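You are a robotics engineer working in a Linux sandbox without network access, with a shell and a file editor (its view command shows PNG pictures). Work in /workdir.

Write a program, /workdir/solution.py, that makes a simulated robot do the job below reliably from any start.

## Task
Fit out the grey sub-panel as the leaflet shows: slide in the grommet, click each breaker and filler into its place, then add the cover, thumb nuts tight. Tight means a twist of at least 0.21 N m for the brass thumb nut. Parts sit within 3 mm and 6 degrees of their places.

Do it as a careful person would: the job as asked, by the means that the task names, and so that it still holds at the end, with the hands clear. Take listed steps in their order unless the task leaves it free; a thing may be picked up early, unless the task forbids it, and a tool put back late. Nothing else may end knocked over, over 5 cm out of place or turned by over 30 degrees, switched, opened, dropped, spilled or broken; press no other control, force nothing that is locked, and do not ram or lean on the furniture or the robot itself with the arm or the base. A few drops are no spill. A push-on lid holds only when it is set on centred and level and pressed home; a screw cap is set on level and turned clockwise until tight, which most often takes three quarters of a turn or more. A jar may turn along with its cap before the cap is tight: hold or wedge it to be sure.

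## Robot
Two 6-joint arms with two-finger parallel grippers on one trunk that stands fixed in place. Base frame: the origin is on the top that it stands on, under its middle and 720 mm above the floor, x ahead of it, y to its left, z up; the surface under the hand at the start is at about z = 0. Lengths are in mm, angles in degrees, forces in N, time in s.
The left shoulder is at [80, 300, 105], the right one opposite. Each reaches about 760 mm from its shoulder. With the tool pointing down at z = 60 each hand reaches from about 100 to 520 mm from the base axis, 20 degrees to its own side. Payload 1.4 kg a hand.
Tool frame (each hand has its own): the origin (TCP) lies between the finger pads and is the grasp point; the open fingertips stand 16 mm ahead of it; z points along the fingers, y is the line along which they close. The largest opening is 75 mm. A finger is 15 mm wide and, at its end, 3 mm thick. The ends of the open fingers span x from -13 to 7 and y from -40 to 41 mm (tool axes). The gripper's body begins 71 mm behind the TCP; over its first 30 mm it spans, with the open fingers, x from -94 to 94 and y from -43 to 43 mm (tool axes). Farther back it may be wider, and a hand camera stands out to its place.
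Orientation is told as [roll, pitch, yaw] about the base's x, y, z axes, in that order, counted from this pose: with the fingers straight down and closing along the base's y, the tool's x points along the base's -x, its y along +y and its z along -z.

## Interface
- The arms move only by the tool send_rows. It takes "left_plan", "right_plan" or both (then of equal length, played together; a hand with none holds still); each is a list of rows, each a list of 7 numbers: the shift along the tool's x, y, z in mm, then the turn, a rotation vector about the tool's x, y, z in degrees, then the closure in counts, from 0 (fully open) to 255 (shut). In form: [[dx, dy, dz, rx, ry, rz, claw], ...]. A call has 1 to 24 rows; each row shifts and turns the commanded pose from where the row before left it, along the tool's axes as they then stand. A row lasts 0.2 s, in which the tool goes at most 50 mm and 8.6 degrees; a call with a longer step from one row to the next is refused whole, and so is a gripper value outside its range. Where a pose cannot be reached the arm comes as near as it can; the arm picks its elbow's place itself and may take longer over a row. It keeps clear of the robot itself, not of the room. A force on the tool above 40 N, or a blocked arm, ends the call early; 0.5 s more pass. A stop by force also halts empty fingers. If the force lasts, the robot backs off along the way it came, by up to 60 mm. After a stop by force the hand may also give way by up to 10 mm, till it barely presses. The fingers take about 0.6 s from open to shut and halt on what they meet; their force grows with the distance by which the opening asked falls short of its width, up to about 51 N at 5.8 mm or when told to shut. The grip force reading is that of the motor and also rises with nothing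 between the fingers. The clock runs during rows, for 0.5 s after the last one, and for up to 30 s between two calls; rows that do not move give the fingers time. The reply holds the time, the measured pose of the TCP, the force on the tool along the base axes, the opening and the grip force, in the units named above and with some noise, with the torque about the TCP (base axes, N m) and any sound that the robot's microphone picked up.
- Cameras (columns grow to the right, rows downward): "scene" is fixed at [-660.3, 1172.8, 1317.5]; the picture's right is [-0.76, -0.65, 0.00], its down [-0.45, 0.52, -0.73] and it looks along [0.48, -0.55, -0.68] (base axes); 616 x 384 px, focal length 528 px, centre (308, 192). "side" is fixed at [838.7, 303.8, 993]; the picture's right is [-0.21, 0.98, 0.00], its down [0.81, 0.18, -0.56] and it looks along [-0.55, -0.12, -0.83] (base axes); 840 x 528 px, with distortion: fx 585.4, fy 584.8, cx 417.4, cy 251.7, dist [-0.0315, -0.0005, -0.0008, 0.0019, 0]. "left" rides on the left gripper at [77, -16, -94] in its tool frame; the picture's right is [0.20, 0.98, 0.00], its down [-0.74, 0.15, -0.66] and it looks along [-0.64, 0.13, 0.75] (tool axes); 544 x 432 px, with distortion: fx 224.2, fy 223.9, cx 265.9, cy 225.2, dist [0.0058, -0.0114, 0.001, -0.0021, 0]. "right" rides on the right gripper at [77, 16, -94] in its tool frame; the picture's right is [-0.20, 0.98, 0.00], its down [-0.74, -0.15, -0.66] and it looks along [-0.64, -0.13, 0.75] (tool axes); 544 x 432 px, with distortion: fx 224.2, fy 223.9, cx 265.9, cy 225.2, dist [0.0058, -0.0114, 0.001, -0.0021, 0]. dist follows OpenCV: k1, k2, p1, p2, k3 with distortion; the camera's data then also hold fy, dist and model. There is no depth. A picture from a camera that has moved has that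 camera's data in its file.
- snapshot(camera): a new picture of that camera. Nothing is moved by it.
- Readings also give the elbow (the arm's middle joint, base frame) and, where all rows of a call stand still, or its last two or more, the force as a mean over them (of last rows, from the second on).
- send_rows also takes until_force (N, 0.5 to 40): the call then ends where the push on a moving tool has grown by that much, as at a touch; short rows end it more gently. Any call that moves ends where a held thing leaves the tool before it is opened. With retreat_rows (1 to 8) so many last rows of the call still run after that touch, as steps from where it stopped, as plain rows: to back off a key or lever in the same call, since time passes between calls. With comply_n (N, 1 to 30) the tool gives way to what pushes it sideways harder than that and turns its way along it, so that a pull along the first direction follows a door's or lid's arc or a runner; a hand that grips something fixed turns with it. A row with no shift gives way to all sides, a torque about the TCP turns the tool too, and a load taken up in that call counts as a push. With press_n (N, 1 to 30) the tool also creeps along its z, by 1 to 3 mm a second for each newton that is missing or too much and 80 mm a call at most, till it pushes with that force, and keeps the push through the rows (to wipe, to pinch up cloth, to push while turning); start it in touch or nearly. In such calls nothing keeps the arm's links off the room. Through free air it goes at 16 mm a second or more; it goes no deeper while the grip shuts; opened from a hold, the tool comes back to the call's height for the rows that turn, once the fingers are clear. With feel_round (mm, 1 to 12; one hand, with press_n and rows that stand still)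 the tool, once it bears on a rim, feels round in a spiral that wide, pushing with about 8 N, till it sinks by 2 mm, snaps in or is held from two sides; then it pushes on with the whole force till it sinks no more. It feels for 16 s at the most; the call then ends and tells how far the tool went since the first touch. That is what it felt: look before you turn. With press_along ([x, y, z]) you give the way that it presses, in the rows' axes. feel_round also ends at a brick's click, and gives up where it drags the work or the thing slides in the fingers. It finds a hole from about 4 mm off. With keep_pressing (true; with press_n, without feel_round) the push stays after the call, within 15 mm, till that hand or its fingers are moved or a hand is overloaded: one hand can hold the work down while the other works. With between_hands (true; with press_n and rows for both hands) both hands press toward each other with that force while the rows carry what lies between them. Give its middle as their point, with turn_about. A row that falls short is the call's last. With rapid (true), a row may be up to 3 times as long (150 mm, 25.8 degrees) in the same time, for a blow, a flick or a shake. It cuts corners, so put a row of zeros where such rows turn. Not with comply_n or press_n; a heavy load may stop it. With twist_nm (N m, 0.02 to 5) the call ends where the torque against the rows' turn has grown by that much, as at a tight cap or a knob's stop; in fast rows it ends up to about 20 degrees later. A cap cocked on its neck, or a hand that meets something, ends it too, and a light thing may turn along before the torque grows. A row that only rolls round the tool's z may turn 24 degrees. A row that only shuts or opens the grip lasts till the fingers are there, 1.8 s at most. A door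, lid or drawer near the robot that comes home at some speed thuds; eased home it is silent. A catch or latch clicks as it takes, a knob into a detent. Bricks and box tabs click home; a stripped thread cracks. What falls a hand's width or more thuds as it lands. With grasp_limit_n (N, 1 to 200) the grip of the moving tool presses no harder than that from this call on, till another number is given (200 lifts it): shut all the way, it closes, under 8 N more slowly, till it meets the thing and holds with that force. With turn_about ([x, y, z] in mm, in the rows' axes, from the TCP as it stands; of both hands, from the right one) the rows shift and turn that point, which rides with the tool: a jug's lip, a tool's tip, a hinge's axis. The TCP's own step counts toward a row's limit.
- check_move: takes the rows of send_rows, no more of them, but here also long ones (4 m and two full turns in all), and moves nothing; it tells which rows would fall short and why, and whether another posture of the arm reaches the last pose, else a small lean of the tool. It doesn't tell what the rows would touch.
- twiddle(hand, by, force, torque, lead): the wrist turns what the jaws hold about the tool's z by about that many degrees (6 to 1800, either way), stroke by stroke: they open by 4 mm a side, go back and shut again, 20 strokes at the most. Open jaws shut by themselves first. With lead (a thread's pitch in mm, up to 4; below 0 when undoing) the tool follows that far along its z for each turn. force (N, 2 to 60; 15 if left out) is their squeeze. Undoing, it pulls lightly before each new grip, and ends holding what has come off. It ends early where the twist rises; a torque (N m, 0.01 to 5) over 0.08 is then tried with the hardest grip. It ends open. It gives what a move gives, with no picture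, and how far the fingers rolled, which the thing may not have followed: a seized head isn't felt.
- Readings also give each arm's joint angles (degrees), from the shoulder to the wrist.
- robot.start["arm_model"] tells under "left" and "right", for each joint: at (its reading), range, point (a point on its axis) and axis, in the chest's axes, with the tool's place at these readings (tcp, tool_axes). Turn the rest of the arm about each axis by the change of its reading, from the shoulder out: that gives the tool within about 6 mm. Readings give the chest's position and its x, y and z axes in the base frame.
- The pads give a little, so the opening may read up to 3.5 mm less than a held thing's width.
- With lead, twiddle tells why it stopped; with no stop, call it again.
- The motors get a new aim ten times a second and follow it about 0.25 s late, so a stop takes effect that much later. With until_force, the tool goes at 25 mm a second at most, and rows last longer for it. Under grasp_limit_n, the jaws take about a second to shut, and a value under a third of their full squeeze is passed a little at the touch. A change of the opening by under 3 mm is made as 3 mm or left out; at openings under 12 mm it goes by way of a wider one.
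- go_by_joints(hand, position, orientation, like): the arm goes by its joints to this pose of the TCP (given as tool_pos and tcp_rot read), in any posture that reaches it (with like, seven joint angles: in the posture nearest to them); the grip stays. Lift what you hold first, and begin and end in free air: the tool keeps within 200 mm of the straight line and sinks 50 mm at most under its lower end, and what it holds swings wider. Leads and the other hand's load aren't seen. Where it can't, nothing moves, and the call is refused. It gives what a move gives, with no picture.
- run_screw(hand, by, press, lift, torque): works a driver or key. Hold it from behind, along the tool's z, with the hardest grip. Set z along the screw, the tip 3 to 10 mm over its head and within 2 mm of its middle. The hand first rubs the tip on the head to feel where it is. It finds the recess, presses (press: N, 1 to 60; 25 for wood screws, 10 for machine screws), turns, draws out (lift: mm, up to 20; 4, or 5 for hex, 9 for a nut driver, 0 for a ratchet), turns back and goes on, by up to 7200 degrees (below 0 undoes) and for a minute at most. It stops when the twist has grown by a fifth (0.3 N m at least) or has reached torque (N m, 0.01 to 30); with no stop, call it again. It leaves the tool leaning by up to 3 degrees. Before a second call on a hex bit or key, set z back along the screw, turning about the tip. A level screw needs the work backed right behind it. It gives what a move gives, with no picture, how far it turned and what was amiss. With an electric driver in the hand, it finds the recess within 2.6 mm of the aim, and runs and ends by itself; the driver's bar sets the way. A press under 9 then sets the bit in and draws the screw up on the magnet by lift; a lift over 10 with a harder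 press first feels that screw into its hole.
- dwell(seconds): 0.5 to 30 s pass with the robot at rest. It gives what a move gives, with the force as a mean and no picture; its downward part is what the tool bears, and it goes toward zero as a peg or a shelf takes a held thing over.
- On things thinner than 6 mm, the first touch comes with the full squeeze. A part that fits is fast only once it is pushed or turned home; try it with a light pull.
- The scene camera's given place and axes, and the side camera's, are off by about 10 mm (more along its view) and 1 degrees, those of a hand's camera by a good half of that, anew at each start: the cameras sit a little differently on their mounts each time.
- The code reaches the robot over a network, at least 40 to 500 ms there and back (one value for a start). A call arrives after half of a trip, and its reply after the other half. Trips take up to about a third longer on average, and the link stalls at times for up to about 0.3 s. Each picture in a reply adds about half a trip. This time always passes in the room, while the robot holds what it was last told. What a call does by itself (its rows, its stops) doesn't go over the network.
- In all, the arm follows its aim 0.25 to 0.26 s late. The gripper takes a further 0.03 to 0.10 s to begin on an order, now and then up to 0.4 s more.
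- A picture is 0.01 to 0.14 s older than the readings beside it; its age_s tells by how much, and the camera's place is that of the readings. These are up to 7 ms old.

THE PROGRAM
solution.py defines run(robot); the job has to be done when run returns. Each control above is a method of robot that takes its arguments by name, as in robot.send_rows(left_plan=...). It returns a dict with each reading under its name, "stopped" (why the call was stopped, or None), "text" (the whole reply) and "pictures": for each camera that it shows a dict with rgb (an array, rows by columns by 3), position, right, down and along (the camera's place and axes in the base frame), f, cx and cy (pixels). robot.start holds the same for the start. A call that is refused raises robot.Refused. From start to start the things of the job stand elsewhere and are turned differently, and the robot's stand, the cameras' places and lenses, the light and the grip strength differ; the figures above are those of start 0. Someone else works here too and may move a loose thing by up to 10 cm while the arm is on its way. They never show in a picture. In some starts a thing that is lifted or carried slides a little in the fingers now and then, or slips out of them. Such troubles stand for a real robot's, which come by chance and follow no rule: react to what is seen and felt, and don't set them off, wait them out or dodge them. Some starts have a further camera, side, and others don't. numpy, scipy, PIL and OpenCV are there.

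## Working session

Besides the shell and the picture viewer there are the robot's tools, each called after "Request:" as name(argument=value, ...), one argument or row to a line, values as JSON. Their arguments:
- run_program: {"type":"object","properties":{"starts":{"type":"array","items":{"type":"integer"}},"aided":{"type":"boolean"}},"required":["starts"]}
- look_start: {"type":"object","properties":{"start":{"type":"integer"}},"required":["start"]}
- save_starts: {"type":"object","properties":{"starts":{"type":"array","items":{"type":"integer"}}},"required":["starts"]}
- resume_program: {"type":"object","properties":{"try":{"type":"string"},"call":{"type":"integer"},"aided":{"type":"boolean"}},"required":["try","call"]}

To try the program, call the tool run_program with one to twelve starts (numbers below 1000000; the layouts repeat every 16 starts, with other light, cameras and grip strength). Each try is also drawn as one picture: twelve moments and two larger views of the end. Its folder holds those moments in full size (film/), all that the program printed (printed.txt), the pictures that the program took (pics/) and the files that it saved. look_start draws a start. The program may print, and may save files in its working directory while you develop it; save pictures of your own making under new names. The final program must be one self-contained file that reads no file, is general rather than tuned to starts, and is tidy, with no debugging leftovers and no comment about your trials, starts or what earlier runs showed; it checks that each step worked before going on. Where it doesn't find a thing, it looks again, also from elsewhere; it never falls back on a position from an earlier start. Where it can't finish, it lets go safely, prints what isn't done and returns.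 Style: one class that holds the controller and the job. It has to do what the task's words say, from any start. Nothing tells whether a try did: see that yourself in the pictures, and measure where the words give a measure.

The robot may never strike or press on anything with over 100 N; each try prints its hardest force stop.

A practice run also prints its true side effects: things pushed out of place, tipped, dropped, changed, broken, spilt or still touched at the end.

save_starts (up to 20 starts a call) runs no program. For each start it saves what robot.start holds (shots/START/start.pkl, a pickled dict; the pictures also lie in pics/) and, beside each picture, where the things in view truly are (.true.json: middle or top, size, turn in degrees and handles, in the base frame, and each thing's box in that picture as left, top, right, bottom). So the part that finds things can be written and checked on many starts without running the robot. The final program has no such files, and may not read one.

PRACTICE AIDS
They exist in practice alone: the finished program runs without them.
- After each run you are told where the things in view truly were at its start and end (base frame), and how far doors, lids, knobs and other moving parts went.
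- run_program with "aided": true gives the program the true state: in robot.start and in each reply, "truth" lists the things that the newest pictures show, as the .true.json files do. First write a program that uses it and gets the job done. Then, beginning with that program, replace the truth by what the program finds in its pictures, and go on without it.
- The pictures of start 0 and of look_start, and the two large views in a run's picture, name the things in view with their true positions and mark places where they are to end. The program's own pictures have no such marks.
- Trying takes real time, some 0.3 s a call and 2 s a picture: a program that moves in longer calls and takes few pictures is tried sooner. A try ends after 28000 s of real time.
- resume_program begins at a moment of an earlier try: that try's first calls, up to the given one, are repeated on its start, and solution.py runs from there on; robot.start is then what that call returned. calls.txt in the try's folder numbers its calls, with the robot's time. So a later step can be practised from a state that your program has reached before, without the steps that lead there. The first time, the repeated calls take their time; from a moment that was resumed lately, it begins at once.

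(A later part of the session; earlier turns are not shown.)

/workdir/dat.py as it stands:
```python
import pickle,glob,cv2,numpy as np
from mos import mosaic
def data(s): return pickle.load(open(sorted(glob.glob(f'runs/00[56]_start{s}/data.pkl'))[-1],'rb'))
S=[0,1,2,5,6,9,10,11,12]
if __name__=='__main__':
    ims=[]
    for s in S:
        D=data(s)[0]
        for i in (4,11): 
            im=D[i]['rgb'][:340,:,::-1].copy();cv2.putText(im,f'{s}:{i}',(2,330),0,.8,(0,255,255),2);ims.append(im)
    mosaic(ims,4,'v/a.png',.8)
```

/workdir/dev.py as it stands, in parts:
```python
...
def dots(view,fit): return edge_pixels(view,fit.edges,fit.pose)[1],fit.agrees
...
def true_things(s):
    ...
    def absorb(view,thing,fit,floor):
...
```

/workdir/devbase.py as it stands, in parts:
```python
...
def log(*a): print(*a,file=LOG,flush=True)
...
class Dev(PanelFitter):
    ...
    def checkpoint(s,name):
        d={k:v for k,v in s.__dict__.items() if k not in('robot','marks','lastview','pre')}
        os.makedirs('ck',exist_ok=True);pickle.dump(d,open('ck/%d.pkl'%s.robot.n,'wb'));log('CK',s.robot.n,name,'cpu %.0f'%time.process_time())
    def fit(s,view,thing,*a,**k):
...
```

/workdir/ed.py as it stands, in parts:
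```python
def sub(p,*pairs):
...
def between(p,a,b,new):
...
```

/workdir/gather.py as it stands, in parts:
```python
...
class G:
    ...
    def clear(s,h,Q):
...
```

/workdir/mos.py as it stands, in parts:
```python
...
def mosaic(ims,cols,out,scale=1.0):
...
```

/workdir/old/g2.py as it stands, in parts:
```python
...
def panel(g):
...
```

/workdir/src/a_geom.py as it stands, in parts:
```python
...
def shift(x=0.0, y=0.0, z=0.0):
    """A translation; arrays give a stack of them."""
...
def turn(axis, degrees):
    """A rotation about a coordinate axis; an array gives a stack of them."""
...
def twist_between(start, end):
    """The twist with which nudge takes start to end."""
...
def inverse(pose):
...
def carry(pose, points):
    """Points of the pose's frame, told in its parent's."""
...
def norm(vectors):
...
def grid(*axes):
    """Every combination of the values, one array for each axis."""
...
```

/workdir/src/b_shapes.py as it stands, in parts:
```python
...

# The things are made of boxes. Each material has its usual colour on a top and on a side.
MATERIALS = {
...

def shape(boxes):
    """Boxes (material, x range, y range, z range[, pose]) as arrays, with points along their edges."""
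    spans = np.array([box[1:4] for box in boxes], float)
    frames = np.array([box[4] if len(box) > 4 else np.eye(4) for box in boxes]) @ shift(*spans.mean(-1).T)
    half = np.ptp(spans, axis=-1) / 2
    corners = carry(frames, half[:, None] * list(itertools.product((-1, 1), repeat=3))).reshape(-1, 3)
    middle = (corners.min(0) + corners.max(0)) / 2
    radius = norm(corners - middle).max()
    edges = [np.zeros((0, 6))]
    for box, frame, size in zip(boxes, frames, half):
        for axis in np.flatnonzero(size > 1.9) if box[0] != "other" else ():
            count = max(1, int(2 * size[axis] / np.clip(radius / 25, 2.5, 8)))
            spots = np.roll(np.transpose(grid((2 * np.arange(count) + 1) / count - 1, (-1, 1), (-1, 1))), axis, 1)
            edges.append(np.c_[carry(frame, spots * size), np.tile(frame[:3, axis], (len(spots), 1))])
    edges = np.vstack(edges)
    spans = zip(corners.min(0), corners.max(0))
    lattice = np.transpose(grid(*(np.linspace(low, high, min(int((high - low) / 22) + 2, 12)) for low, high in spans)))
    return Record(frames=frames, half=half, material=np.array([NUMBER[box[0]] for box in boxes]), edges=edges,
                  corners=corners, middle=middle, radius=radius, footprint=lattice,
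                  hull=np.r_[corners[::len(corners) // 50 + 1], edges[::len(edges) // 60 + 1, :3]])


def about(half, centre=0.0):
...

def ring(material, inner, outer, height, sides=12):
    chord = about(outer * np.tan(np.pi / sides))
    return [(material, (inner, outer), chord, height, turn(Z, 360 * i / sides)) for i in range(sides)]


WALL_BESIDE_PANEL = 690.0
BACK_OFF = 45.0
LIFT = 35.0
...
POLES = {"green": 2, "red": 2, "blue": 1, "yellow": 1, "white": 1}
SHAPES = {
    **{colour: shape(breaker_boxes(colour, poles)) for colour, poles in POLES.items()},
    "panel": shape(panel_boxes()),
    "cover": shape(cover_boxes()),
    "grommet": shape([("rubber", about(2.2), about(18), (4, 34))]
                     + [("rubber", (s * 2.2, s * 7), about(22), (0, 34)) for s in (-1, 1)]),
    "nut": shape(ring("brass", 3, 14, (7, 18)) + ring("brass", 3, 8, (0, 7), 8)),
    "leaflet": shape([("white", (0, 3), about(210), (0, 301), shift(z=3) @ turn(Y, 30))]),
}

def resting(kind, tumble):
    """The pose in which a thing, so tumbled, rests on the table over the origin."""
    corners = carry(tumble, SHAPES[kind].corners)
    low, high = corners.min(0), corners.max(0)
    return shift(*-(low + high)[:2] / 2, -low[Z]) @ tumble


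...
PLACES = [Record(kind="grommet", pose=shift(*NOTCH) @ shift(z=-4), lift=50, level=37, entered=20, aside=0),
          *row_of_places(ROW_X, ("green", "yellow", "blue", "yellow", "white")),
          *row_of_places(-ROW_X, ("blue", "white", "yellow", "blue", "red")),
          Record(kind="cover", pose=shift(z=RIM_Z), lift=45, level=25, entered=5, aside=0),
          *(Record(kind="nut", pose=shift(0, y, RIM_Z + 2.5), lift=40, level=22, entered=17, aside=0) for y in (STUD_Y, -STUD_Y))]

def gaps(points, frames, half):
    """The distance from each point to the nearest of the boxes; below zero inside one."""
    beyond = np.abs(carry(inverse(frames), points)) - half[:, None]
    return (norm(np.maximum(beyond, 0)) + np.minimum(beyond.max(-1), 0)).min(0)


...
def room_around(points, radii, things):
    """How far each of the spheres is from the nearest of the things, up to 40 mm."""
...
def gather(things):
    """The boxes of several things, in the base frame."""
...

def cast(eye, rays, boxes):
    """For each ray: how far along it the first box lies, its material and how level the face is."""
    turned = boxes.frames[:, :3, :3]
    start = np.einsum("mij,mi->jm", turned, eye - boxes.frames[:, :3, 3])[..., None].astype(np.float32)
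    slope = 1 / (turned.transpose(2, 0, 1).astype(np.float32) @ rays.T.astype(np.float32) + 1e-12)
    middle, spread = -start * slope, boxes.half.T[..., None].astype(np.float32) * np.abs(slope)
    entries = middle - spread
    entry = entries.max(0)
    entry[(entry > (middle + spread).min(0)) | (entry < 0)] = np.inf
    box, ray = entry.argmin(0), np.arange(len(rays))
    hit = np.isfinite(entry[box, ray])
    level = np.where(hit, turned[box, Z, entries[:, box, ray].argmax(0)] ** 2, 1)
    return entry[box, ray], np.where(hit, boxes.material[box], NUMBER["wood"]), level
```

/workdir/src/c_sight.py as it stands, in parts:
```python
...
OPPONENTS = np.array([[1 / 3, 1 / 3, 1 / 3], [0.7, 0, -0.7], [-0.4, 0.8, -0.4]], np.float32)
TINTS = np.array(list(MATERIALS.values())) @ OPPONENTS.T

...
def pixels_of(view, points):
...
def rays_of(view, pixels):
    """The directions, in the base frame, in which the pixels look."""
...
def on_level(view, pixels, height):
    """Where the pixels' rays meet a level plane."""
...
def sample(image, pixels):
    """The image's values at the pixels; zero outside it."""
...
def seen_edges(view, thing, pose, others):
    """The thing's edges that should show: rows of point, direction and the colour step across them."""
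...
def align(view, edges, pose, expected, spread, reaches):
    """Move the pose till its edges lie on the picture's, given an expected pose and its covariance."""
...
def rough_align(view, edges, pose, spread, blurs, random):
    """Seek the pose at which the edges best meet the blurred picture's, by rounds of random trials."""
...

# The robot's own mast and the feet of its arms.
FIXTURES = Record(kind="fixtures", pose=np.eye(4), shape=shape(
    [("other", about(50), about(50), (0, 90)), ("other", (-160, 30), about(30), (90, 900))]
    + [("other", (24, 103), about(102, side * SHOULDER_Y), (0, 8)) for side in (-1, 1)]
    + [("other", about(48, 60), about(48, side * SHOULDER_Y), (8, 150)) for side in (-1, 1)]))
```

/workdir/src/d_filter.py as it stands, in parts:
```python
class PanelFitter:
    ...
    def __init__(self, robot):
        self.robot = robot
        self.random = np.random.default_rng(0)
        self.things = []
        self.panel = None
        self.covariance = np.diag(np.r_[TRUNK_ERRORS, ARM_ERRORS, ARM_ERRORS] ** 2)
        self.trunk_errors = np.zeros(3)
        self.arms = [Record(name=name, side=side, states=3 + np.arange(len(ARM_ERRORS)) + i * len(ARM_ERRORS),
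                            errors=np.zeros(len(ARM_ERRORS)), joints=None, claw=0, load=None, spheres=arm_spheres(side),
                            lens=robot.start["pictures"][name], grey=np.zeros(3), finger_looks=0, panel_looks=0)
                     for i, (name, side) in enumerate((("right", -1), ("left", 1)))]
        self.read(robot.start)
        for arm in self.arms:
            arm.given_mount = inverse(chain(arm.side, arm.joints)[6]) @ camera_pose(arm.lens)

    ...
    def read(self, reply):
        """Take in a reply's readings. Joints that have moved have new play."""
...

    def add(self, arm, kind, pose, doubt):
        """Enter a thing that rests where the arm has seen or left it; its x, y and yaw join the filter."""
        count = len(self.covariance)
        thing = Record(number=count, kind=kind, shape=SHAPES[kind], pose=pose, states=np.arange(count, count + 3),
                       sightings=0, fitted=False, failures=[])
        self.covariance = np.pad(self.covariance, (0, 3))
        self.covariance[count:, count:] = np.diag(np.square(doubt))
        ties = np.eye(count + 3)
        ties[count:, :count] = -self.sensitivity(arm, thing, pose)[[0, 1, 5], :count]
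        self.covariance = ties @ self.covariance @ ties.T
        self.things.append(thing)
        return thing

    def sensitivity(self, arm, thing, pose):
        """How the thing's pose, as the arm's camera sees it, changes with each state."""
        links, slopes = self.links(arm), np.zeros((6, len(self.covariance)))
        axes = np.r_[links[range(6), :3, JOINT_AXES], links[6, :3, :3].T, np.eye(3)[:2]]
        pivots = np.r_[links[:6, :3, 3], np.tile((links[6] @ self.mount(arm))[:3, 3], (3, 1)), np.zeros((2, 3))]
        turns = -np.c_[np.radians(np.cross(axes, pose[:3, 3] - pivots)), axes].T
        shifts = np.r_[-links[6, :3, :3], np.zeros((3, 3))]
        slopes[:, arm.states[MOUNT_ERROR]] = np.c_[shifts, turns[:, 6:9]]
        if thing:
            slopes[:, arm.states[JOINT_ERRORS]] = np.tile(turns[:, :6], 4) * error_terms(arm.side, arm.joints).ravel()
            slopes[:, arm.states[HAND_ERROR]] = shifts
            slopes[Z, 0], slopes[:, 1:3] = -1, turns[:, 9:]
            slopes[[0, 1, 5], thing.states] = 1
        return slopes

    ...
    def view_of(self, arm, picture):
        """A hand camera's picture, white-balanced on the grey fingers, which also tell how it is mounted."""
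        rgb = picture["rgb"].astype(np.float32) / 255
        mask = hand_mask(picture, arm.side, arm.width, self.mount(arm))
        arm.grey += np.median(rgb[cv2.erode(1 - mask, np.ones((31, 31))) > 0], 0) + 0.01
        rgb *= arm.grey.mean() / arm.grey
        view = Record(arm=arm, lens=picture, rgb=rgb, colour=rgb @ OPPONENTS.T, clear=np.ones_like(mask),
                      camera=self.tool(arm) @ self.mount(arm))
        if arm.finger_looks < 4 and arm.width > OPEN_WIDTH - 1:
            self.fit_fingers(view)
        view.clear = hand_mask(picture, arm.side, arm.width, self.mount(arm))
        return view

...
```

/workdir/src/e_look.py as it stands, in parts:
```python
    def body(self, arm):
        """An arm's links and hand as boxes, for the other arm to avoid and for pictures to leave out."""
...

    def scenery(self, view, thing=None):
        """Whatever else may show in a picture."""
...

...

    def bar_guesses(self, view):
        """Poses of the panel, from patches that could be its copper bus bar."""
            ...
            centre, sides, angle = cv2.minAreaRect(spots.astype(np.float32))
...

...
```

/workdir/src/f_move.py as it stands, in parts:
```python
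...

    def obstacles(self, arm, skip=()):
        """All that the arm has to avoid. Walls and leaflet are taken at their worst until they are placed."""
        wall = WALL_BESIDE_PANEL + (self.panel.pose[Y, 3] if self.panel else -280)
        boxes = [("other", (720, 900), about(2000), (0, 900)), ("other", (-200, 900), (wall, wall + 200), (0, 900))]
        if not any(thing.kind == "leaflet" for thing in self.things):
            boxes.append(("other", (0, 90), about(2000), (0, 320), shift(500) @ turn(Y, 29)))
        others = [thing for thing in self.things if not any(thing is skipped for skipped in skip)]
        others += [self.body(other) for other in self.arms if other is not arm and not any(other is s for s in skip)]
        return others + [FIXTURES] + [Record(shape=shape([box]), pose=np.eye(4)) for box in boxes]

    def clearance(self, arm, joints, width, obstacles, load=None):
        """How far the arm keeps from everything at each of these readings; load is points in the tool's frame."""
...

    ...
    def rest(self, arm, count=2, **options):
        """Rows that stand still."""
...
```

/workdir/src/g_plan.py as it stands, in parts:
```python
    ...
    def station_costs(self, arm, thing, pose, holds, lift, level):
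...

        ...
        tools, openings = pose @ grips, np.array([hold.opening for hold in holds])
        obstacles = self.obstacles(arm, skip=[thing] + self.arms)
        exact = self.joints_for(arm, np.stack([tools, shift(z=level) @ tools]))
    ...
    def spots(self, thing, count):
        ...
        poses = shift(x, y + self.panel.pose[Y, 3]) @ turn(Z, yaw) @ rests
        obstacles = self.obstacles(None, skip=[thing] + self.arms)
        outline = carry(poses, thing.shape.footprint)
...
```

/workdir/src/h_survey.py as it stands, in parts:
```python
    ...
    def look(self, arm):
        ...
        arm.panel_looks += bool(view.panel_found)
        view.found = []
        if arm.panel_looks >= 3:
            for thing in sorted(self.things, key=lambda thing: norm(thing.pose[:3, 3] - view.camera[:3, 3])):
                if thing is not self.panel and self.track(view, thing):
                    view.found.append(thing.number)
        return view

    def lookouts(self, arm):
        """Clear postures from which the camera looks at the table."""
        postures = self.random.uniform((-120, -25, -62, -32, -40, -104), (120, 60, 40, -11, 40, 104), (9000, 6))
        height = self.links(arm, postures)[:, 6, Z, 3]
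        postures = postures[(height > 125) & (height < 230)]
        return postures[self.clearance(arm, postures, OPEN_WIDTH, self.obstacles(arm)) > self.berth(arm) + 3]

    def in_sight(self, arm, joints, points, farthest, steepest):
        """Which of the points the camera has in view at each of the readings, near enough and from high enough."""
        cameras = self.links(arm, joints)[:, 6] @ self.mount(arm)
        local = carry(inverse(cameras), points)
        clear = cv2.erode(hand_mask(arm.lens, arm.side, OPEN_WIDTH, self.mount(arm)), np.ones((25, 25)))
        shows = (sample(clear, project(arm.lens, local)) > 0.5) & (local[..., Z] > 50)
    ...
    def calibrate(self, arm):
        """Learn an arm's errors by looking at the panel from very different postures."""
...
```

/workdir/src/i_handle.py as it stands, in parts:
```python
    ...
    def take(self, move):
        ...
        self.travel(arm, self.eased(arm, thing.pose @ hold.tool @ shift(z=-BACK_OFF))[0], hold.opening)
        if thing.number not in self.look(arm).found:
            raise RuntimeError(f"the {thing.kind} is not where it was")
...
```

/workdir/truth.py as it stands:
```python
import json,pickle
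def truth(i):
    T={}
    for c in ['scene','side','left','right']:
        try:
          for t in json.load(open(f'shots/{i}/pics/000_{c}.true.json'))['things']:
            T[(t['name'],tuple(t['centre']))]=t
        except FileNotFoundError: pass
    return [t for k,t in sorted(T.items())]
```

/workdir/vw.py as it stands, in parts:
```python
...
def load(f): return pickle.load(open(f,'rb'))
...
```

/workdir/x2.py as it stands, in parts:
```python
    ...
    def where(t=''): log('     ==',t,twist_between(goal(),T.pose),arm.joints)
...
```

```bash
cd /workdir; export OMP_NUM_THREADS=1; cat ed.py; python3 - <<'E'
from ed import *
p='src/b_shapes.py'
between(p,'# The things are made of boxes.','def shape(boxes)','''# Colours come in clouds: brightness against the table's (as a logarithm), redness, greenness, and their spreads.
CLOUDS = {
    "wood": [(0.05, 0.23, 0.01, 0.16, 0.07, 0.014), (-0.1, 0.3, 0.01, 0.2, 0.05, 0.015), (-0.55, 0.32, 0.01, 0.3, 0.05, 0.017)],
    "dark": [(-0.4, -0.03, -0.01, 0.3, 0.05, 0.014), (-1.45, 0.13, -0.01, 0.35, 0.11, 0.02)],
    "light": [(0.46, -0.06, 0, 0.17, 0.06, 0.014)],
    "yellow": [(0.42, 0.2, 0.04, 0.15, 0.07, 0.018), (0.25, 0.43, 0.1, 0.24, 0.1, 0.03), (-0.3, 0.85, 0.19, 0.5, 0.13, 0.06)],
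    "red": [(0.08, 0.4, -0.2, 0.25, 0.13, 0.05), (-0.5, 1.0, -0.46, 0.45, 0.25, 0.13)],
    "green": [(0.1, -0.15, 0.28, 0.25, 0.07, 0.1), (-0.6, -0.2, 0.58, 0.5, 0.16, 0.18)],
    "blue": [(0.2, -0.48, -0.06, 0.23, 0.13, 0.02), (-0.5, -0.75, -0.09, 0.45, 0.22, 0.03)],
}

# The things are made of boxes. Each material has its clouds and its usual colour on a top and on a side.
MATERIALS = {
    "wood": ("wood", (0.52, 0.40, 0.28)),
    "steel": ("light dark", (0.56, 0.57, 0.58), (0.38, 0.41, 0.43)),
    "floor": ("light dark", (0.36, 0.39, 0.41)),
    "base": ("dark", (0.20, 0.20, 0.21), (0.08, 0.08, 0.08)),
    "copper": ("wood dark yellow red", (0.90, 0.60, 0.42), (0.22, 0.12, 0.08)),
    "stud": ("light dark", (0.75, 0.75, 0.75), (0.50, 0.52, 0.53)),
    "body": ("dark", (0.17, 0.17, 0.18)),
    "blue": ("blue", (0.20, 0.36, 0.70)),
    "yellow": ("yellow", (0.77, 0.57, 0.14)),
    "red": ("red", (0.68, 0.13, 0.12)),
    "green": ("green", (0.18, 0.48, 0.23)),
    "white": ("light", (0.74, 0.73, 0.70)),
    "plate": ("light", (0.60, 0.61, 0.62)),
    "paper": ("light dark yellow red green blue", (0.74, 0.73, 0.70)),
    "rubber": ("dark", (0.12, 0.12, 0.13)),
    "brass": ("yellow", (0.50, 0.34, 0.05)),
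    "other": (" ".join(CLOUDS), (0, 0, 0)),
}
NUMBER = {name: number for number, name in enumerate(MATERIALS)}


''')
between(p,'def ring(','WALL_BESIDE','''def disc(material, radius, height, sides):
    chord = about(radius * np.tan(np.pi / sides))
    return [(material, about(radius), chord, height, turn(Z, 360 * i / sides)) for i in range(sides // 2)]


''')
sub(p,('shape(ring("brass", 3, 14, (7, 18)) + ring("brass", 3, 8, (0, 7), 8))','shape(disc("brass", 13.9, (7, 18), 16) + disc("brass", 7.5, (0, 7), 8))'),
 ('[("white", (0, 3), about(210)','[("paper", (0, 3), about(210)'),
 ('''def resting(kind, tumble):''','''# The ways in which each kind can rest.
UPRIGHT, ON_SIDE, ON_END, UPSIDE_DOWN = np.eye(4), turn(X, 90), turn(Y, 90), turn(X, 180)
TUMBLES = {**{colour: [UPRIGHT, ON_SIDE, ON_END] for colour in POLES}, "cover": [UPRIGHT], "leaflet": [UPRIGHT],
           "white": [UPRIGHT, ON_SIDE, ON_END, UPSIDE_DOWN], "grommet": [UPRIGHT, ON_END], "nut": [UPRIGHT, ON_SIDE, UPSIDE_DOWN]}


def resting(kind, tumble):'''))
s=open(p).read();i=s.index('def cast(')
open(p,'w').write(s[:i]+'''def cast(eyes, rays, boxes):
    """For each ray, from one eye or its own: how far along it the first box lies, its material and how level the face is."""
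    back = inverse(boxes.frames).transpose(1, 0, 2)[:3].astype(np.float32)
    start = back[..., :3] @ np.float32(eyes).reshape(-1, 3).T + back[..., 3:]
    slope = 1 / (back[..., :3] @ np.float32(rays).T + 1e-12)
    middle, spread = -start * slope, np.float32(boxes.half.T[..., None]) * np.abs(slope)
    entries = middle - spread
    entry = entries.max(0)
    entry[(entry > (middle + spread).min(0)) | (entry < 0)] = np.inf
    box, ray = entry.argmin(0), np.arange(len(rays))
    hit = np.isfinite(entry[box, ray])
    level = np.where(hit, boxes.frames[box, Z, entries[:, box, ray].argmax(0)] ** 2, 1)
    return entry[box, ray], np.where(hit, boxes.material[box], NUMBER["wood"]), level
''')
p='src/c_sight.py'
sub(p,('TINTS = np.array(list(MATERIALS.values())) @ OPPONENTS.T','''TINTS = np.array([(tints[0], tints[-1]) for _, *tints in MATERIALS.values()]) @ OPPONENTS.T
CLOUD_ROWS = np.concatenate(list(CLOUDS.values()), dtype=np.float32)
CLOUD_MATERIALS = np.array([[name in material[0].split() for material in MATERIALS.values()]
                            for name, rows in CLOUDS.items() for _ in rows], np.float32)'''),
("# The robot's own mast",'''def table_brightness(colour):
    brightness, redness, greenness = colour[::4, ::4].reshape(-1, 3).T
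    wooden = (np.abs(redness / (brightness + 0.05) - 0.27) < 0.12) & (np.abs(greenness) < 0.02) & (brightness > 0.22)
    return np.median(np.r_[brightness[wooden], np.full(600, 0.44)])


def chart(view, pixels, things):
    """For those of the pixels that are clear of the hand: how like each material they are, and what the things put there."""
    pixels = pixels[sample(view.clear, pixels) > 0.99]
    colour = sample(view.colour, pixels + 0.5)
    features = np.c_[np.log((colour[:, 0] + 0.03) / (view.brightness + 0.03)), colour[:, 1:] / (colour[:, :1] + 0.05)]
    odds = (1 + (((features[:, None] - CLOUD_ROWS[:, :3]) / CLOUD_ROWS[:, 3:]) ** 2).sum(-1) / 8) ** -5.5 / CLOUD_ROWS[:, 3:].prod(1)
    likeness = odds @ CLOUD_MATERIALS / odds.sum(1, keepdims=True)
    rays = rays_of(view, pixels)
    depth, material, _ = cast(view.camera[:3, 3], rays, gather(things))
    return Record(pixels=pixels, rays=rays, likeness=likeness, depth=depth, material=material,
                  explained=likeness[np.arange(len(rays)), material])


def pixels_over(view, points, count):
    """About so many pixels, evenly over the patch of the picture that the points span."""
    outline = pixels_of(view, points).clip(0, view.clear.shape[::-1])
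    return np.transpose(grid(*np.linspace(outline.min(0), outline.max(0), int(count**0.5)).T))


def gains(view, patch, form, poses):
    """By how many pixels a charted patch is better explained with a shape at each of the poses."""
    count = len(patch.rays)
    eyes = np.repeat(inverse(poses)[:, :3] @ view.camera[:, 3], count, 0)
    depth, material, _ = cast(eyes, (patch.rays @ poses[:, :3, :3]).reshape(-1, 3), form)
    shows = (depth.reshape(-1, count) < patch.depth) & (patch.material != NUMBER["other"])
    return (shows * (patch.likeness[np.arange(count), material.reshape(-1, count)] - patch.explained)).sum(1)


def best_rest(view, patch, form, rest, spot, random):
    """The pose, resting thus near a spot, at which a shape best explains a charted patch; and its gain."""
    scale = np.array([0.3 * form.radius, 0.3 * form.radius, 60])
    swing = 180 if form is not SHAPES["leaflet"] else 5
    trials = np.c_[spot + random.normal(size=(160, 2)) * scale[:2], random.uniform(-swing, swing, 160)]
    for shrink in (0.4, 0.22, 0.12, 0.06):
        poses = shift(*trials[:, :2].T) @ turn(Z, trials[:, 2]) @ rest
        scores = gains(view, patch, form, poses)
        best = np.argsort(-scores)[:int(20 * shrink) + 1]
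        trials = np.r_[trials[best], random.choice(trials[best], 70) + random.normal(size=(70, 3)) * shrink * scale * (1, 1, swing / 180)]
    return poses[best[0]], scores[best[0]]


# The robot's own mast'''))
p='src/d_filter.py'
between(p,'    def add(self','    def sensitivity','''    def add(self, arm, kind, pose, doubt):
        """Enter a thing that rests where the arm has seen or left it; its x, y and yaw join the filter."""
        taken = {thing.states[0] for thing in self.things}
        states = np.arange(3) + next(i for i in itertools.count(self.arms[-1].states[-1] + 1, 3) if i not in taken)
        self.entered += 1
        thing = Record(number=self.entered, kind=kind, shape=SHAPES[kind], pose=pose, states=states, sightings=0, misses=0,
                       votes=np.zeros(len(MATERIALS)), fitted=False, failures=[])
        self.covariance = np.pad(self.covariance, (0, max(0, states[-1] + 1 - len(self.covariance))))
        self.covariance[states] = self.covariance[:, states] = 0
        self.covariance[states, states] = np.square(doubt)
        ties = np.eye(len(self.covariance))
        ties[states] = 2 * ties[states] - self.sensitivity(arm, thing, pose)[[0, 1, 5]]
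        self.covariance = ties @ self.covariance @ ties.T
        self.things.append(thing)
        return thing

''')
sub(p,('        self.things = []\n','        self.things = []\n        self.entered = 0\n'),
 ("        if arm.finger_looks < 4 and","        view.brightness = table_brightness(view.colour)\n        if arm.finger_looks < 4 and"))
E
cat src/e_look.py | sed -n 14,66p | head -5
```

```text
def sub(p,*pairs):
    s=open(p).read()
    for a,b in pairs:
        assert a in s,(p,a);s=s.replace(a,b)
    open(p,'w').write(s)
def between(p,a,b,new):
    s=open(p).read();i=s.index(a);j=s.index(b,i) if b else len(s);open(p,'w').write(s[:i]+new+s[j:])

    def fit(self, view, thing, start, expected, spread, reach=7):
        """Fit a thing's edges to a picture."""
        eye = view.camera[:3, 3]
        line = carry(start, thing.shape.middle[None])[0] - eye
```

```bash
cd /workdir; export OMP_NUM_THREADS=1 OPENBLAS_NUM_THREADS=1; python3 - <<'E'
from ed import *
p='src/e_look.py'
between(p,'    def scenery(','    def bar_guesses','''    def surroundings(self):
        """The walls, and what lies beyond this work place."""
        middle = self.panel.pose[Y, 3] if self.panel else -280
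        wall, end = middle + WALL_BESIDE_PANEL, middle - WALL_BESIDE_PANEL - 30
        boxes = [("other", (720, 900), about(2000), (0, 900)), ("other", (-200, 900), (wall, wall + 200), (0, 900)),
                 ("other", (-2000, -70), about(2000), (-1, 0)), ("other", about(2000), (end - 2000, end), (-1, 0))]
        return [FIXTURES] + [Record(shape=shape([box]), pose=np.eye(4)) for box in boxes]

    def scenery(self, view, skip=()):
        """All that may show in a picture."""
        things = [thing for thing in self.things + [view.arm.load] if thing and thing not in skip]
        return things + [self.body(arm) for arm in self.arms if arm is not view.arm]

    def neighbours(self, view, thing, pose):
        """What may show in front of a thing or behind it."""
        eye = view.camera[:3, 3]
        line = carry(pose, thing.shape.middle[None])[0] - eye
        others = [FIXTURES]
        for other in self.scenery(view, [thing]):
            offset = carry(other.pose, other.shape.middle[None])[0] - eye
            aside = norm(np.cross(offset, line)) / norm(line)
            if aside < other.shape.radius + 1.5 * thing.shape.radius * max(1, norm(offset) / norm(line)):
                others.append(other)
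        return others

    def fit(self, view, thing, start, expected, spread, reach=7):
        """Fit a thing's edges to a picture."""
        fit, others = Record(pose=start), self.neighbours(view, thing, start)
        for reaches in ((reach, 0.6 * reach + 1, 3), (3, 2, 2)):
            edges = seen_edges(view, thing, fit.pose, others)
            if len(edges) < 12:
                return None
            fit = align(view, edges, fit.pose, expected, spread, reaches)
        away = twist_between(expected, fit.pose)
        fit.surprise = away @ np.linalg.solve(spread, away)
        return fit

    def colours_of(self, view, thing, pose):
        """The share of the thing that has the right colours at this pose, and how like each material its cap is."""
        patch = chart(view, pixels_over(view, carry(pose, thing.shape.corners), 700), self.neighbours(view, thing, pose))
        depth, material, _ = cast(view.camera[:3, 3], patch.rays, gather([Record(shape=thing.shape, pose=pose)]))
        shows = depth < patch.depth
        cap = shows & (material == NUMBER.get(thing.kind))
        match = (patch.likeness[shows, material[shows]].sum() + 1) / (shows.sum() + 2)
        return match, patch.likeness[cap].sum(0) / (cap.sum() + 30)

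    def spread_of(self, view, thing):
        slopes = self.sensitivity(view.arm, thing, thing.pose)
        return slopes @ self.covariance @ slopes.T + np.diag(np.repeat((0.5, 0.2), 3) ** 2)

    def track(self, view, thing):
        """Measure a known thing anew. True: it is there. False: it should show but doesn't. None: can't tell."""
        middle = carry(thing.pose, thing.shape.middle[None])
        distance = norm(middle[0] - view.camera[:3, 3])
        showing = sample(view.clear, pixels_of(view, carry(thing.pose, thing.shape.footprint))).mean()
        if showing < (0.55 if thing.shape.radius < 100 else 0.2) or distance > SIGHT + thing.shape.radius:
            return None
        spread = self.spread_of(view, thing)
        doubt = np.sqrt(np.trace(spread[:3, :3])) + np.radians(np.sqrt(np.trace(spread[3:, 3:]))) * thing.shape.radius / 2
        doubt *= view.lens["f"] / distance
        for rough in (False, True) if doubt < 5 or not thing.sightings else (True, True):
            start = thing.pose
            if rough:
                edges = seen_edges(view, thing, start, [])
                if len(edges) < 20:
                    return None
                start = rough_align(view, edges, start, 4 * spread, (5, 3.5, 2.5, 2), self.random)
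            fit = self.fit(view, thing, start, thing.pose, spread)
            if not fit or len(fit.edges) < min(0.45 * thing.shape.radius + 15, 75):
                return None
            match, cap = self.colours_of(view, thing, fit.pose)
            if fit.share > (0.5 if thing is self.panel else 0.36) and match > 0.6 and fit.surprise < 30:
                self.absorb(view, thing, fit, (0.15, 0.04) if thing is self.panel else (0.8, 1.0))
                self.count_sighting(thing, fit, cap)
                return True
        return False

    @staticmethod
    def count_sighting(thing, fit, cap):
        """A sighting counts if it fixes the thing both ways; the colour of a cap is decided by all of them."""
        thing.misses = 0
        thing.sightings += np.linalg.eigvalsh(fit.information[:2, :2])[0] > 0.6
        thing.votes += cap
        if thing.kind in POLES and not thing.fitted:
            alike = [colour for colour in POLES if POLES[colour] == POLES[thing.kind]]
            thing.kind = max(alike, key=lambda colour: thing.votes[NUMBER[colour]] + 0.1 * (colour == thing.kind))
            thing.shape = SHAPES[thing.kind]

    def missing(self):
        """The kinds of which fewer are known for sure than there have to be."""
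        known = [thing.kind for thing in self.things if thing.fitted or thing.sightings > 1 and not thing.misses]
        known += [arm.load.kind for arm in self.arms if arm.load]
        return [kind for kind in TUMBLES if known.count(kind) < INVENTORY.count(kind)]

    def guesses(self, view, seed, scenery):
        """What could rest where a pixel looks, as rows of gain, kind and pose."""
        for kind, tumbles in TUMBLES.items():
            form = SHAPES[kind]
            spot = on_level(view, seed[None], min(form.middle[Z], 25))[0]
            reach = min(1.6 * form.radius + 10, form.radius + 50) * view.lens["f"] / norm(spot - view.camera[:3, 3])
            window = np.clip([seed - reach, seed + reach], 0, view.clear.shape[::-1])
            patch = chart(view, np.transpose(grid(*np.linspace(*window, 22).T)), scenery)
            telling = patch.likeness[:, NUMBER.get(kind, form.material[0])] - patch.explained
            if (telling > 0.5).sum() > (2 if form.radius < 100 else 25):
                for tumble in tumbles:
                    pose, gain = best_rest(view, patch, form, resting(kind, tumble), spot[:2], self.random)
                    yield gain * np.ptp(window, axis=0).prod(), kind, pose

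    def discover(self, view):
        """Enter what the picture shows and the map lacks, from the thickest unexplained patch on."""
        height, width = view.clear.shape
        pixels = np.transpose(grid(np.arange(0, width, 4.0), np.arange(0, height, 4.0)))
        untried, changed = np.ones((height // 4, width // 4), np.uint8), True
        for _ in range(12):
            if changed:
                scenery = self.scenery(view, [thing for thing in self.things if thing.misses]) + self.surroundings()
                whole = chart(view, pixels, scenery)
                distance = norm(on_level(view, whole.pixels, 15) - view.camera[:3, 3])
                cells = tuple((whole.pixels // 4).astype(int).T[::-1])
                odd = np.zeros_like(untried)
                odd[cells] = (whole.explained < 0.35) & (distance < SIGHT + 40)
            thickness = (cv2.distanceTransform(odd, cv2.DIST_L2, 3) * untried)[cells] - 0.5
            thickness *= np.where(thickness > 1, 4 * distance / view.lens["f"], 0)
            if thickness.max() < 5 or not self.missing():
                return
            seed = whole.pixels[thickness.argmax()]
            radius = (1.5 * thickness.max() + 12) * view.lens["f"] / distance[thickness.argmax()] / 4
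            cv2.circle(untried, tuple(map(int, seed // 4)), int(radius), 0, -1)
            guesses = sorted(self.guesses(view, seed, scenery), key=lambda guess: -guess[0])
            changed = any(self.admit(view, kind, pose) for gain, kind, pose in guesses[:2] if gain > max(0.85 * guesses[0][0], 0))

    def admit(self, view, kind, pose):
        """Try a guess; if it holds, it takes the place of what it contradicts."""
        if kind not in self.missing():
            return False
        doubted = [thing for thing in self.things if thing.misses]
        self.things = [thing for thing in self.things if not thing.misses]
        slack = 3 + SHAPES[kind].radius / 20
        thing = self.add(view.arm, kind, pose, (slack, slack, 7 if SHAPES[kind].radius < 100 else 3))
        found = self.track(view, thing) and thing.sightings > 0
        self.things += doubted
        for other in [other for other in self.things if found and other is not thing]:
            if room_around(carry(thing.pose, thing.shape.footprint), 0, [other]).min() < -5:
                if other.misses or other.sightings < 2 and not other.fitted:
                    self.things.remove(other)
                else:
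                    found = False
        if found:
            view.found.append(thing)
        else:
            self.things.remove(thing)
        return found

''')
sub('src/b_shapes.py',('BACK_OFF = 45.0','SIGHT = 350.0\nBACK_OFF = 45.0'),("\n\ndef gaps(",'INVENTORY = [place.kind for place in PLACES] + ["leaflet"]\n\n\ndef gaps('))
p='src/f_move.py'
between(p,'    def obstacles(','    def clearance','''    def obstacles(self, arm, skip=()):
        """All that the arm has to avoid. The leaflet is taken to be everywhere until it is found."""
        others = [thing for thing in self.things if thing not in skip] + self.surroundings()[:3]
        if not any(thing.kind == "leaflet" and thing.sightings > 1 for thing in self.things):
            others.append(Record(shape=shape([("other", (0, 90), about(2000), (0, 320))]), pose=shift(500) @ turn(Y, 29)))
        return others + [self.body(other) for other in self.arms if arm and other is not arm]

''')
sub('src/g_plan.py',('self.obstacles(arm, skip=[thing] + self.arms)','self.obstacles(None, [thing])'),('self.obstacles(None, skip=[thing] + self.arms)','self.obstacles(None, [thing])'))
p='src/h_survey.py'
between(p,'        view.found = []','    def lookouts','''        view.found = []
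        if arm.panel_looks >= 3:
            self.review(view)
        return view

    def review(self, view):
        """Measure the known things, drop those that are gone, and enter new ones."""
        for thing in sorted(self.things, key=lambda thing: norm(thing.pose[:3, 3] - view.camera[:3, 3])):
            found = None if thing is self.panel else self.track(view, thing)
            if found:
                view.found.append(thing)
            elif found is False and not thing.fitted:
                thing.misses += 1
                if thing.misses > min(thing.sightings, 3) or self.colours_of(view, thing, thing.pose)[0] < 0.4:
                    self.things.remove(thing)
        if self.missing():
            self.discover(view)

''')
sub('src/i_handle.py',('thing.number not in','thing not in'))
E
cat > t20.py <<'E'
from dev import *
import sys
ims=[]
def wire(v,things,text):
    im=(255*np.clip(v.rgb[:,:,::-1],0,1)**.8).astype(np.uint8).copy()
    for t in things:
        if t.kind=='panel': continue
        e=seen_edges(v,t,t.pose,[])
        if not len(e): continue
        u=pixels_of(v,carry(t.pose,e[:,:3]))
        for p in u: cv2.circle(im,tuple((p*16).astype(int).tolist()),10,(0,255,0) if t in v.found else (0,0,255),-1,cv2.LINE_AA,4)
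        cv2.putText(im,t.kind[:3],tuple(u.mean(0).astype(int).tolist()),0,.5,(0,255,255),1)
    im=im[:370].copy();cv2.putText(im,text,(2,364),0,.7,(0,255,255),2);return im
for s in map(int,sys.argv[1:]):
    J,D=calibrate(s);TT=true_things(s);t0=time.process_time();ad=J.admit;ev=[]
    def admit(v,k,P):
        m=k in J.missing();r=ad(v,k,P)
        c=carry(P,SHAPES[k].middle[None])[0];d=min([norm(carry(T,SHAPES[kk].middle[None])[0]-c) for kk,T in TT if kk==k]+[999])
        if m and (not r or d>12): ev.append('%d:%s%s%.0f'%(i,k[:3],'+' if r else '-',d))
        if r and d>20 and d<999 or (m and not r and d<10 and len(ims)<0): v.bad=1
        return r
    J.admit=admit
    for i,d in enumerate(D):
        J.read(d['read']);arm=J.arms[d['hand']=='left'];v=J.view_of(arm,d);J.track(v,J.panel);v.found=[];J.review(v)
        if hasattr(v,'bad'): ims.append(wire(v,J.things,f'{s}:{i}'))
    res=[]
    for t in J.things[1:]:
        c=carry(t.pose,t.shape.middle[None])[0];d=min([norm(carry(T,SHAPES[kk].middle[None])[0]-c) for kk,T in TT if kk==t.kind]+[999])
        res.append('%s%d/%d:%.0f'%(t.kind[:3],t.sightings,t.misses,d))
    print(s,len(D),'cpu %.0f'%(time.process_time()-t0),'missing',J.missing(),'\n   ',' '.join(sorted(res)),'\n   ',' '.join(ev))
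if ims: mosaic(ims[:9],3,'v/a.png',.9)
E
python3 t20.py 0 5
```

```text
0 26 cpu 23 missing ['green', 'red', 'white', 'nut'] 
    blu4/0:9 blu5/0:7 blu9/0:4 cov10/0:10 gre1/0:6 gro4/0:12 lea3/0:136 nut1/0:12 nut1/0:13 red1/0:7 whi1/0:2 whi2/0:6 yel2/0:3 yel3/0:1 yel5/0:5 
    0:lea-21 0:lea-19 0:cov+13 0:lea-9 0:lea-9 0:lea-62 0:lea-16 0:lea-15 0:lea-9 0:gro-244 0:gro-239 1:lea-178 1:lea-170 1:lea-24 1:lea-28 1:whi-8 1:lea-121 1:lea-36 1:lea-19 1:whi-8 2:lea-121 2:lea-133 2:lea-64 2:lea-117 2:lea-88 2:lea-78 2:lea-116 3:yel-1 3:yel-2 3:yel-1 4:yel-2 4:yel-4 4:yel-1 5:yel-1 5:gro-613 5:yel-1 5:gro-613 5:yel-21 6:whi-3 6:whi-25 6:lea+148 6:blu-3 6:blu-20 6:blu-23 8:gro-886 8:blu-30 8:blu+20 9:lea-30 13:lea-541 14:lea-4 14:lea-17 14:lea-8 14:lea-11 14:lea-9 14:lea-500 14:lea-554 15:lea-5 15:lea-13 15:lea-22 15:lea-25 15:lea-22 15:lea-26 15:lea-6 15:lea-11 17:lea-13 17:lea-16 18:gre-135 18:red-693 23:whi-568 24:nut+14 24:nut+12 24:whi-593 24:whi-608
5 29 cpu 31 missing ['red', 'blue', 'cover', 'nut'] 
    blu1/0:3 blu2/0:5 blu4/0:1 cov1/1:38 gre4/0:5 gro2/0:851 lea2/0:50 nut1/0:27 nut1/0:30 nut1/1:27 whi3/0:2 whi3/0:4 yel4/0:3 yel5/0:3 yel5/0:4 
    0:cov-15 0:cov+31 0:gro-34 0:gro-42 0:gro-42 0:gro-33 0:gro-34 0:gro-42 1:lea-8 1:lea-127 1:lea-2 1:lea-33 1:lea-139 1:lea-53 1:lea-140 1:lea-141 1:lea-8 2:lea-16 3:lea-176 3:cov-21 3:lea-221 3:cov-17 3:cov-19 3:cov-18 3:cov-5 3:cov-12 3:lea-161 3:lea-204 3:lea-12 3:lea-11 3:lea-12 3:lea-10 4:lea-26 4:lea-12 4:lea-12 4:lea+136 6:yel-5 6:whi-102 6:yel-7 7:cov-19 7:cov-16 7:cov-10 7:cov-14 7:cov-9 7:cov-17 7:cov-16 7:cov-81 8:gre+12 9:blu+12 10:nut-4 11:gro+856 16:lea-98 18:lea-9 18:lea-15 18:lea-14 18:lea-11 18:lea-19 19:cov+25 19:nut-28 19:nut-28 19:lea-113 19:lea-210 19:lea-224 19:lea-219 19:lea-206 19:lea-164 19:lea-206 20:nut+27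 20:lea-336 20:lea-502 20:lea-120 21:cov+29 21:lea-484 21:lea-104 21:lea-484 21:lea-430 21:lea-133 21:lea-89 21:lea-99 21:lea-102 22:lea-126 22:lea-73 22:lea-195 22:lea-135 22:lea-177 22:lea-475 22:lea-187 22:lea-213 22:lea-270 22:cov-31 22:lea-87 22:lea-164 23:lea-18 23:nut+30 23:lea-154 23:lea-224 23:lea-227 23:lea-516 23:lea-494 23:lea-155 24:lea-348 24:lea-335 24:lea-331 24:lea-315 24:lea-295 24:lea-268 25:nut+41 26:cov+45 26:nut-42 26:nut-47 27:cov+37 27:lea-316 27:nut+30 27:lea+87 28:cov-30 28:cov-28 28:cov-29 28:cov-30 28:cov-24 28:cov-27 28:cov-27 28:cov-31 28:cov-22 28:cov-26
```

```bash
cd /workdir; export OMP_NUM_THREADS=1 OPENBLAS_NUM_THREADS=1; cat > t21.py <<'E'
from dev import *
import sys
exec(open('t20.py').read().split('for s in map')[0].split('import sys')[1])
def show(J,v,text):
    im=wire(v,[t for t in J.things],text)
    for k,P,f,m in v.tried:
        if f is None: continue
        u,ok=f
        for p,w in zip(u,ok): cv2.circle(im,tuple((p*16).astype(int).tolist()),10,(255,255,0) if w else (255,0,255),-1,cv2.LINE_AA,4)
        cv2.putText(im,'%s %.2f %.2f'%(k[:3],ok.mean(),m),tuple(u.mean(0).astype(int).tolist()),0,.45,(255,0,0),1)
    return im
for a in sys.argv[1:]:
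    s,fr=a.split(':');s=int(s);fr=list(map(int,fr.split(',')))
    J,D=calibrate(s);ad=J.admit;ft=J.fit;last=[None]
    def fit(*a,**k): last[0]=ft(*a,**k);return last[0]
    def admit(v,k,P):
        last[0]=None;r=ad(v,k,P)
        if not r and last[0]: v.tried.append((k,P,dots(v,last[0]),J.colours_of(v,Record(number=-1,kind=k,shape=SHAPES[k]),last[0].pose)[0]))
        return r
    J.admit=admit;J.fit=fit
    for i,d in enumerate(D[:max(fr)+1]):
        J.read(d['read']);arm=J.arms[d['hand']=='left'];v=J.view_of(arm,d);J.track(v,J.panel);v.found=[];v.tried=[];J.review(v)
        if i in fr: ims.append(show(J,v,f'{s}:{i}'))
mosaic(ims,3,'v/a.png',1)
E
python3 t21.py 0:0,3,6,15 5:0,4,7,11,19
```

```text
(no output)
```

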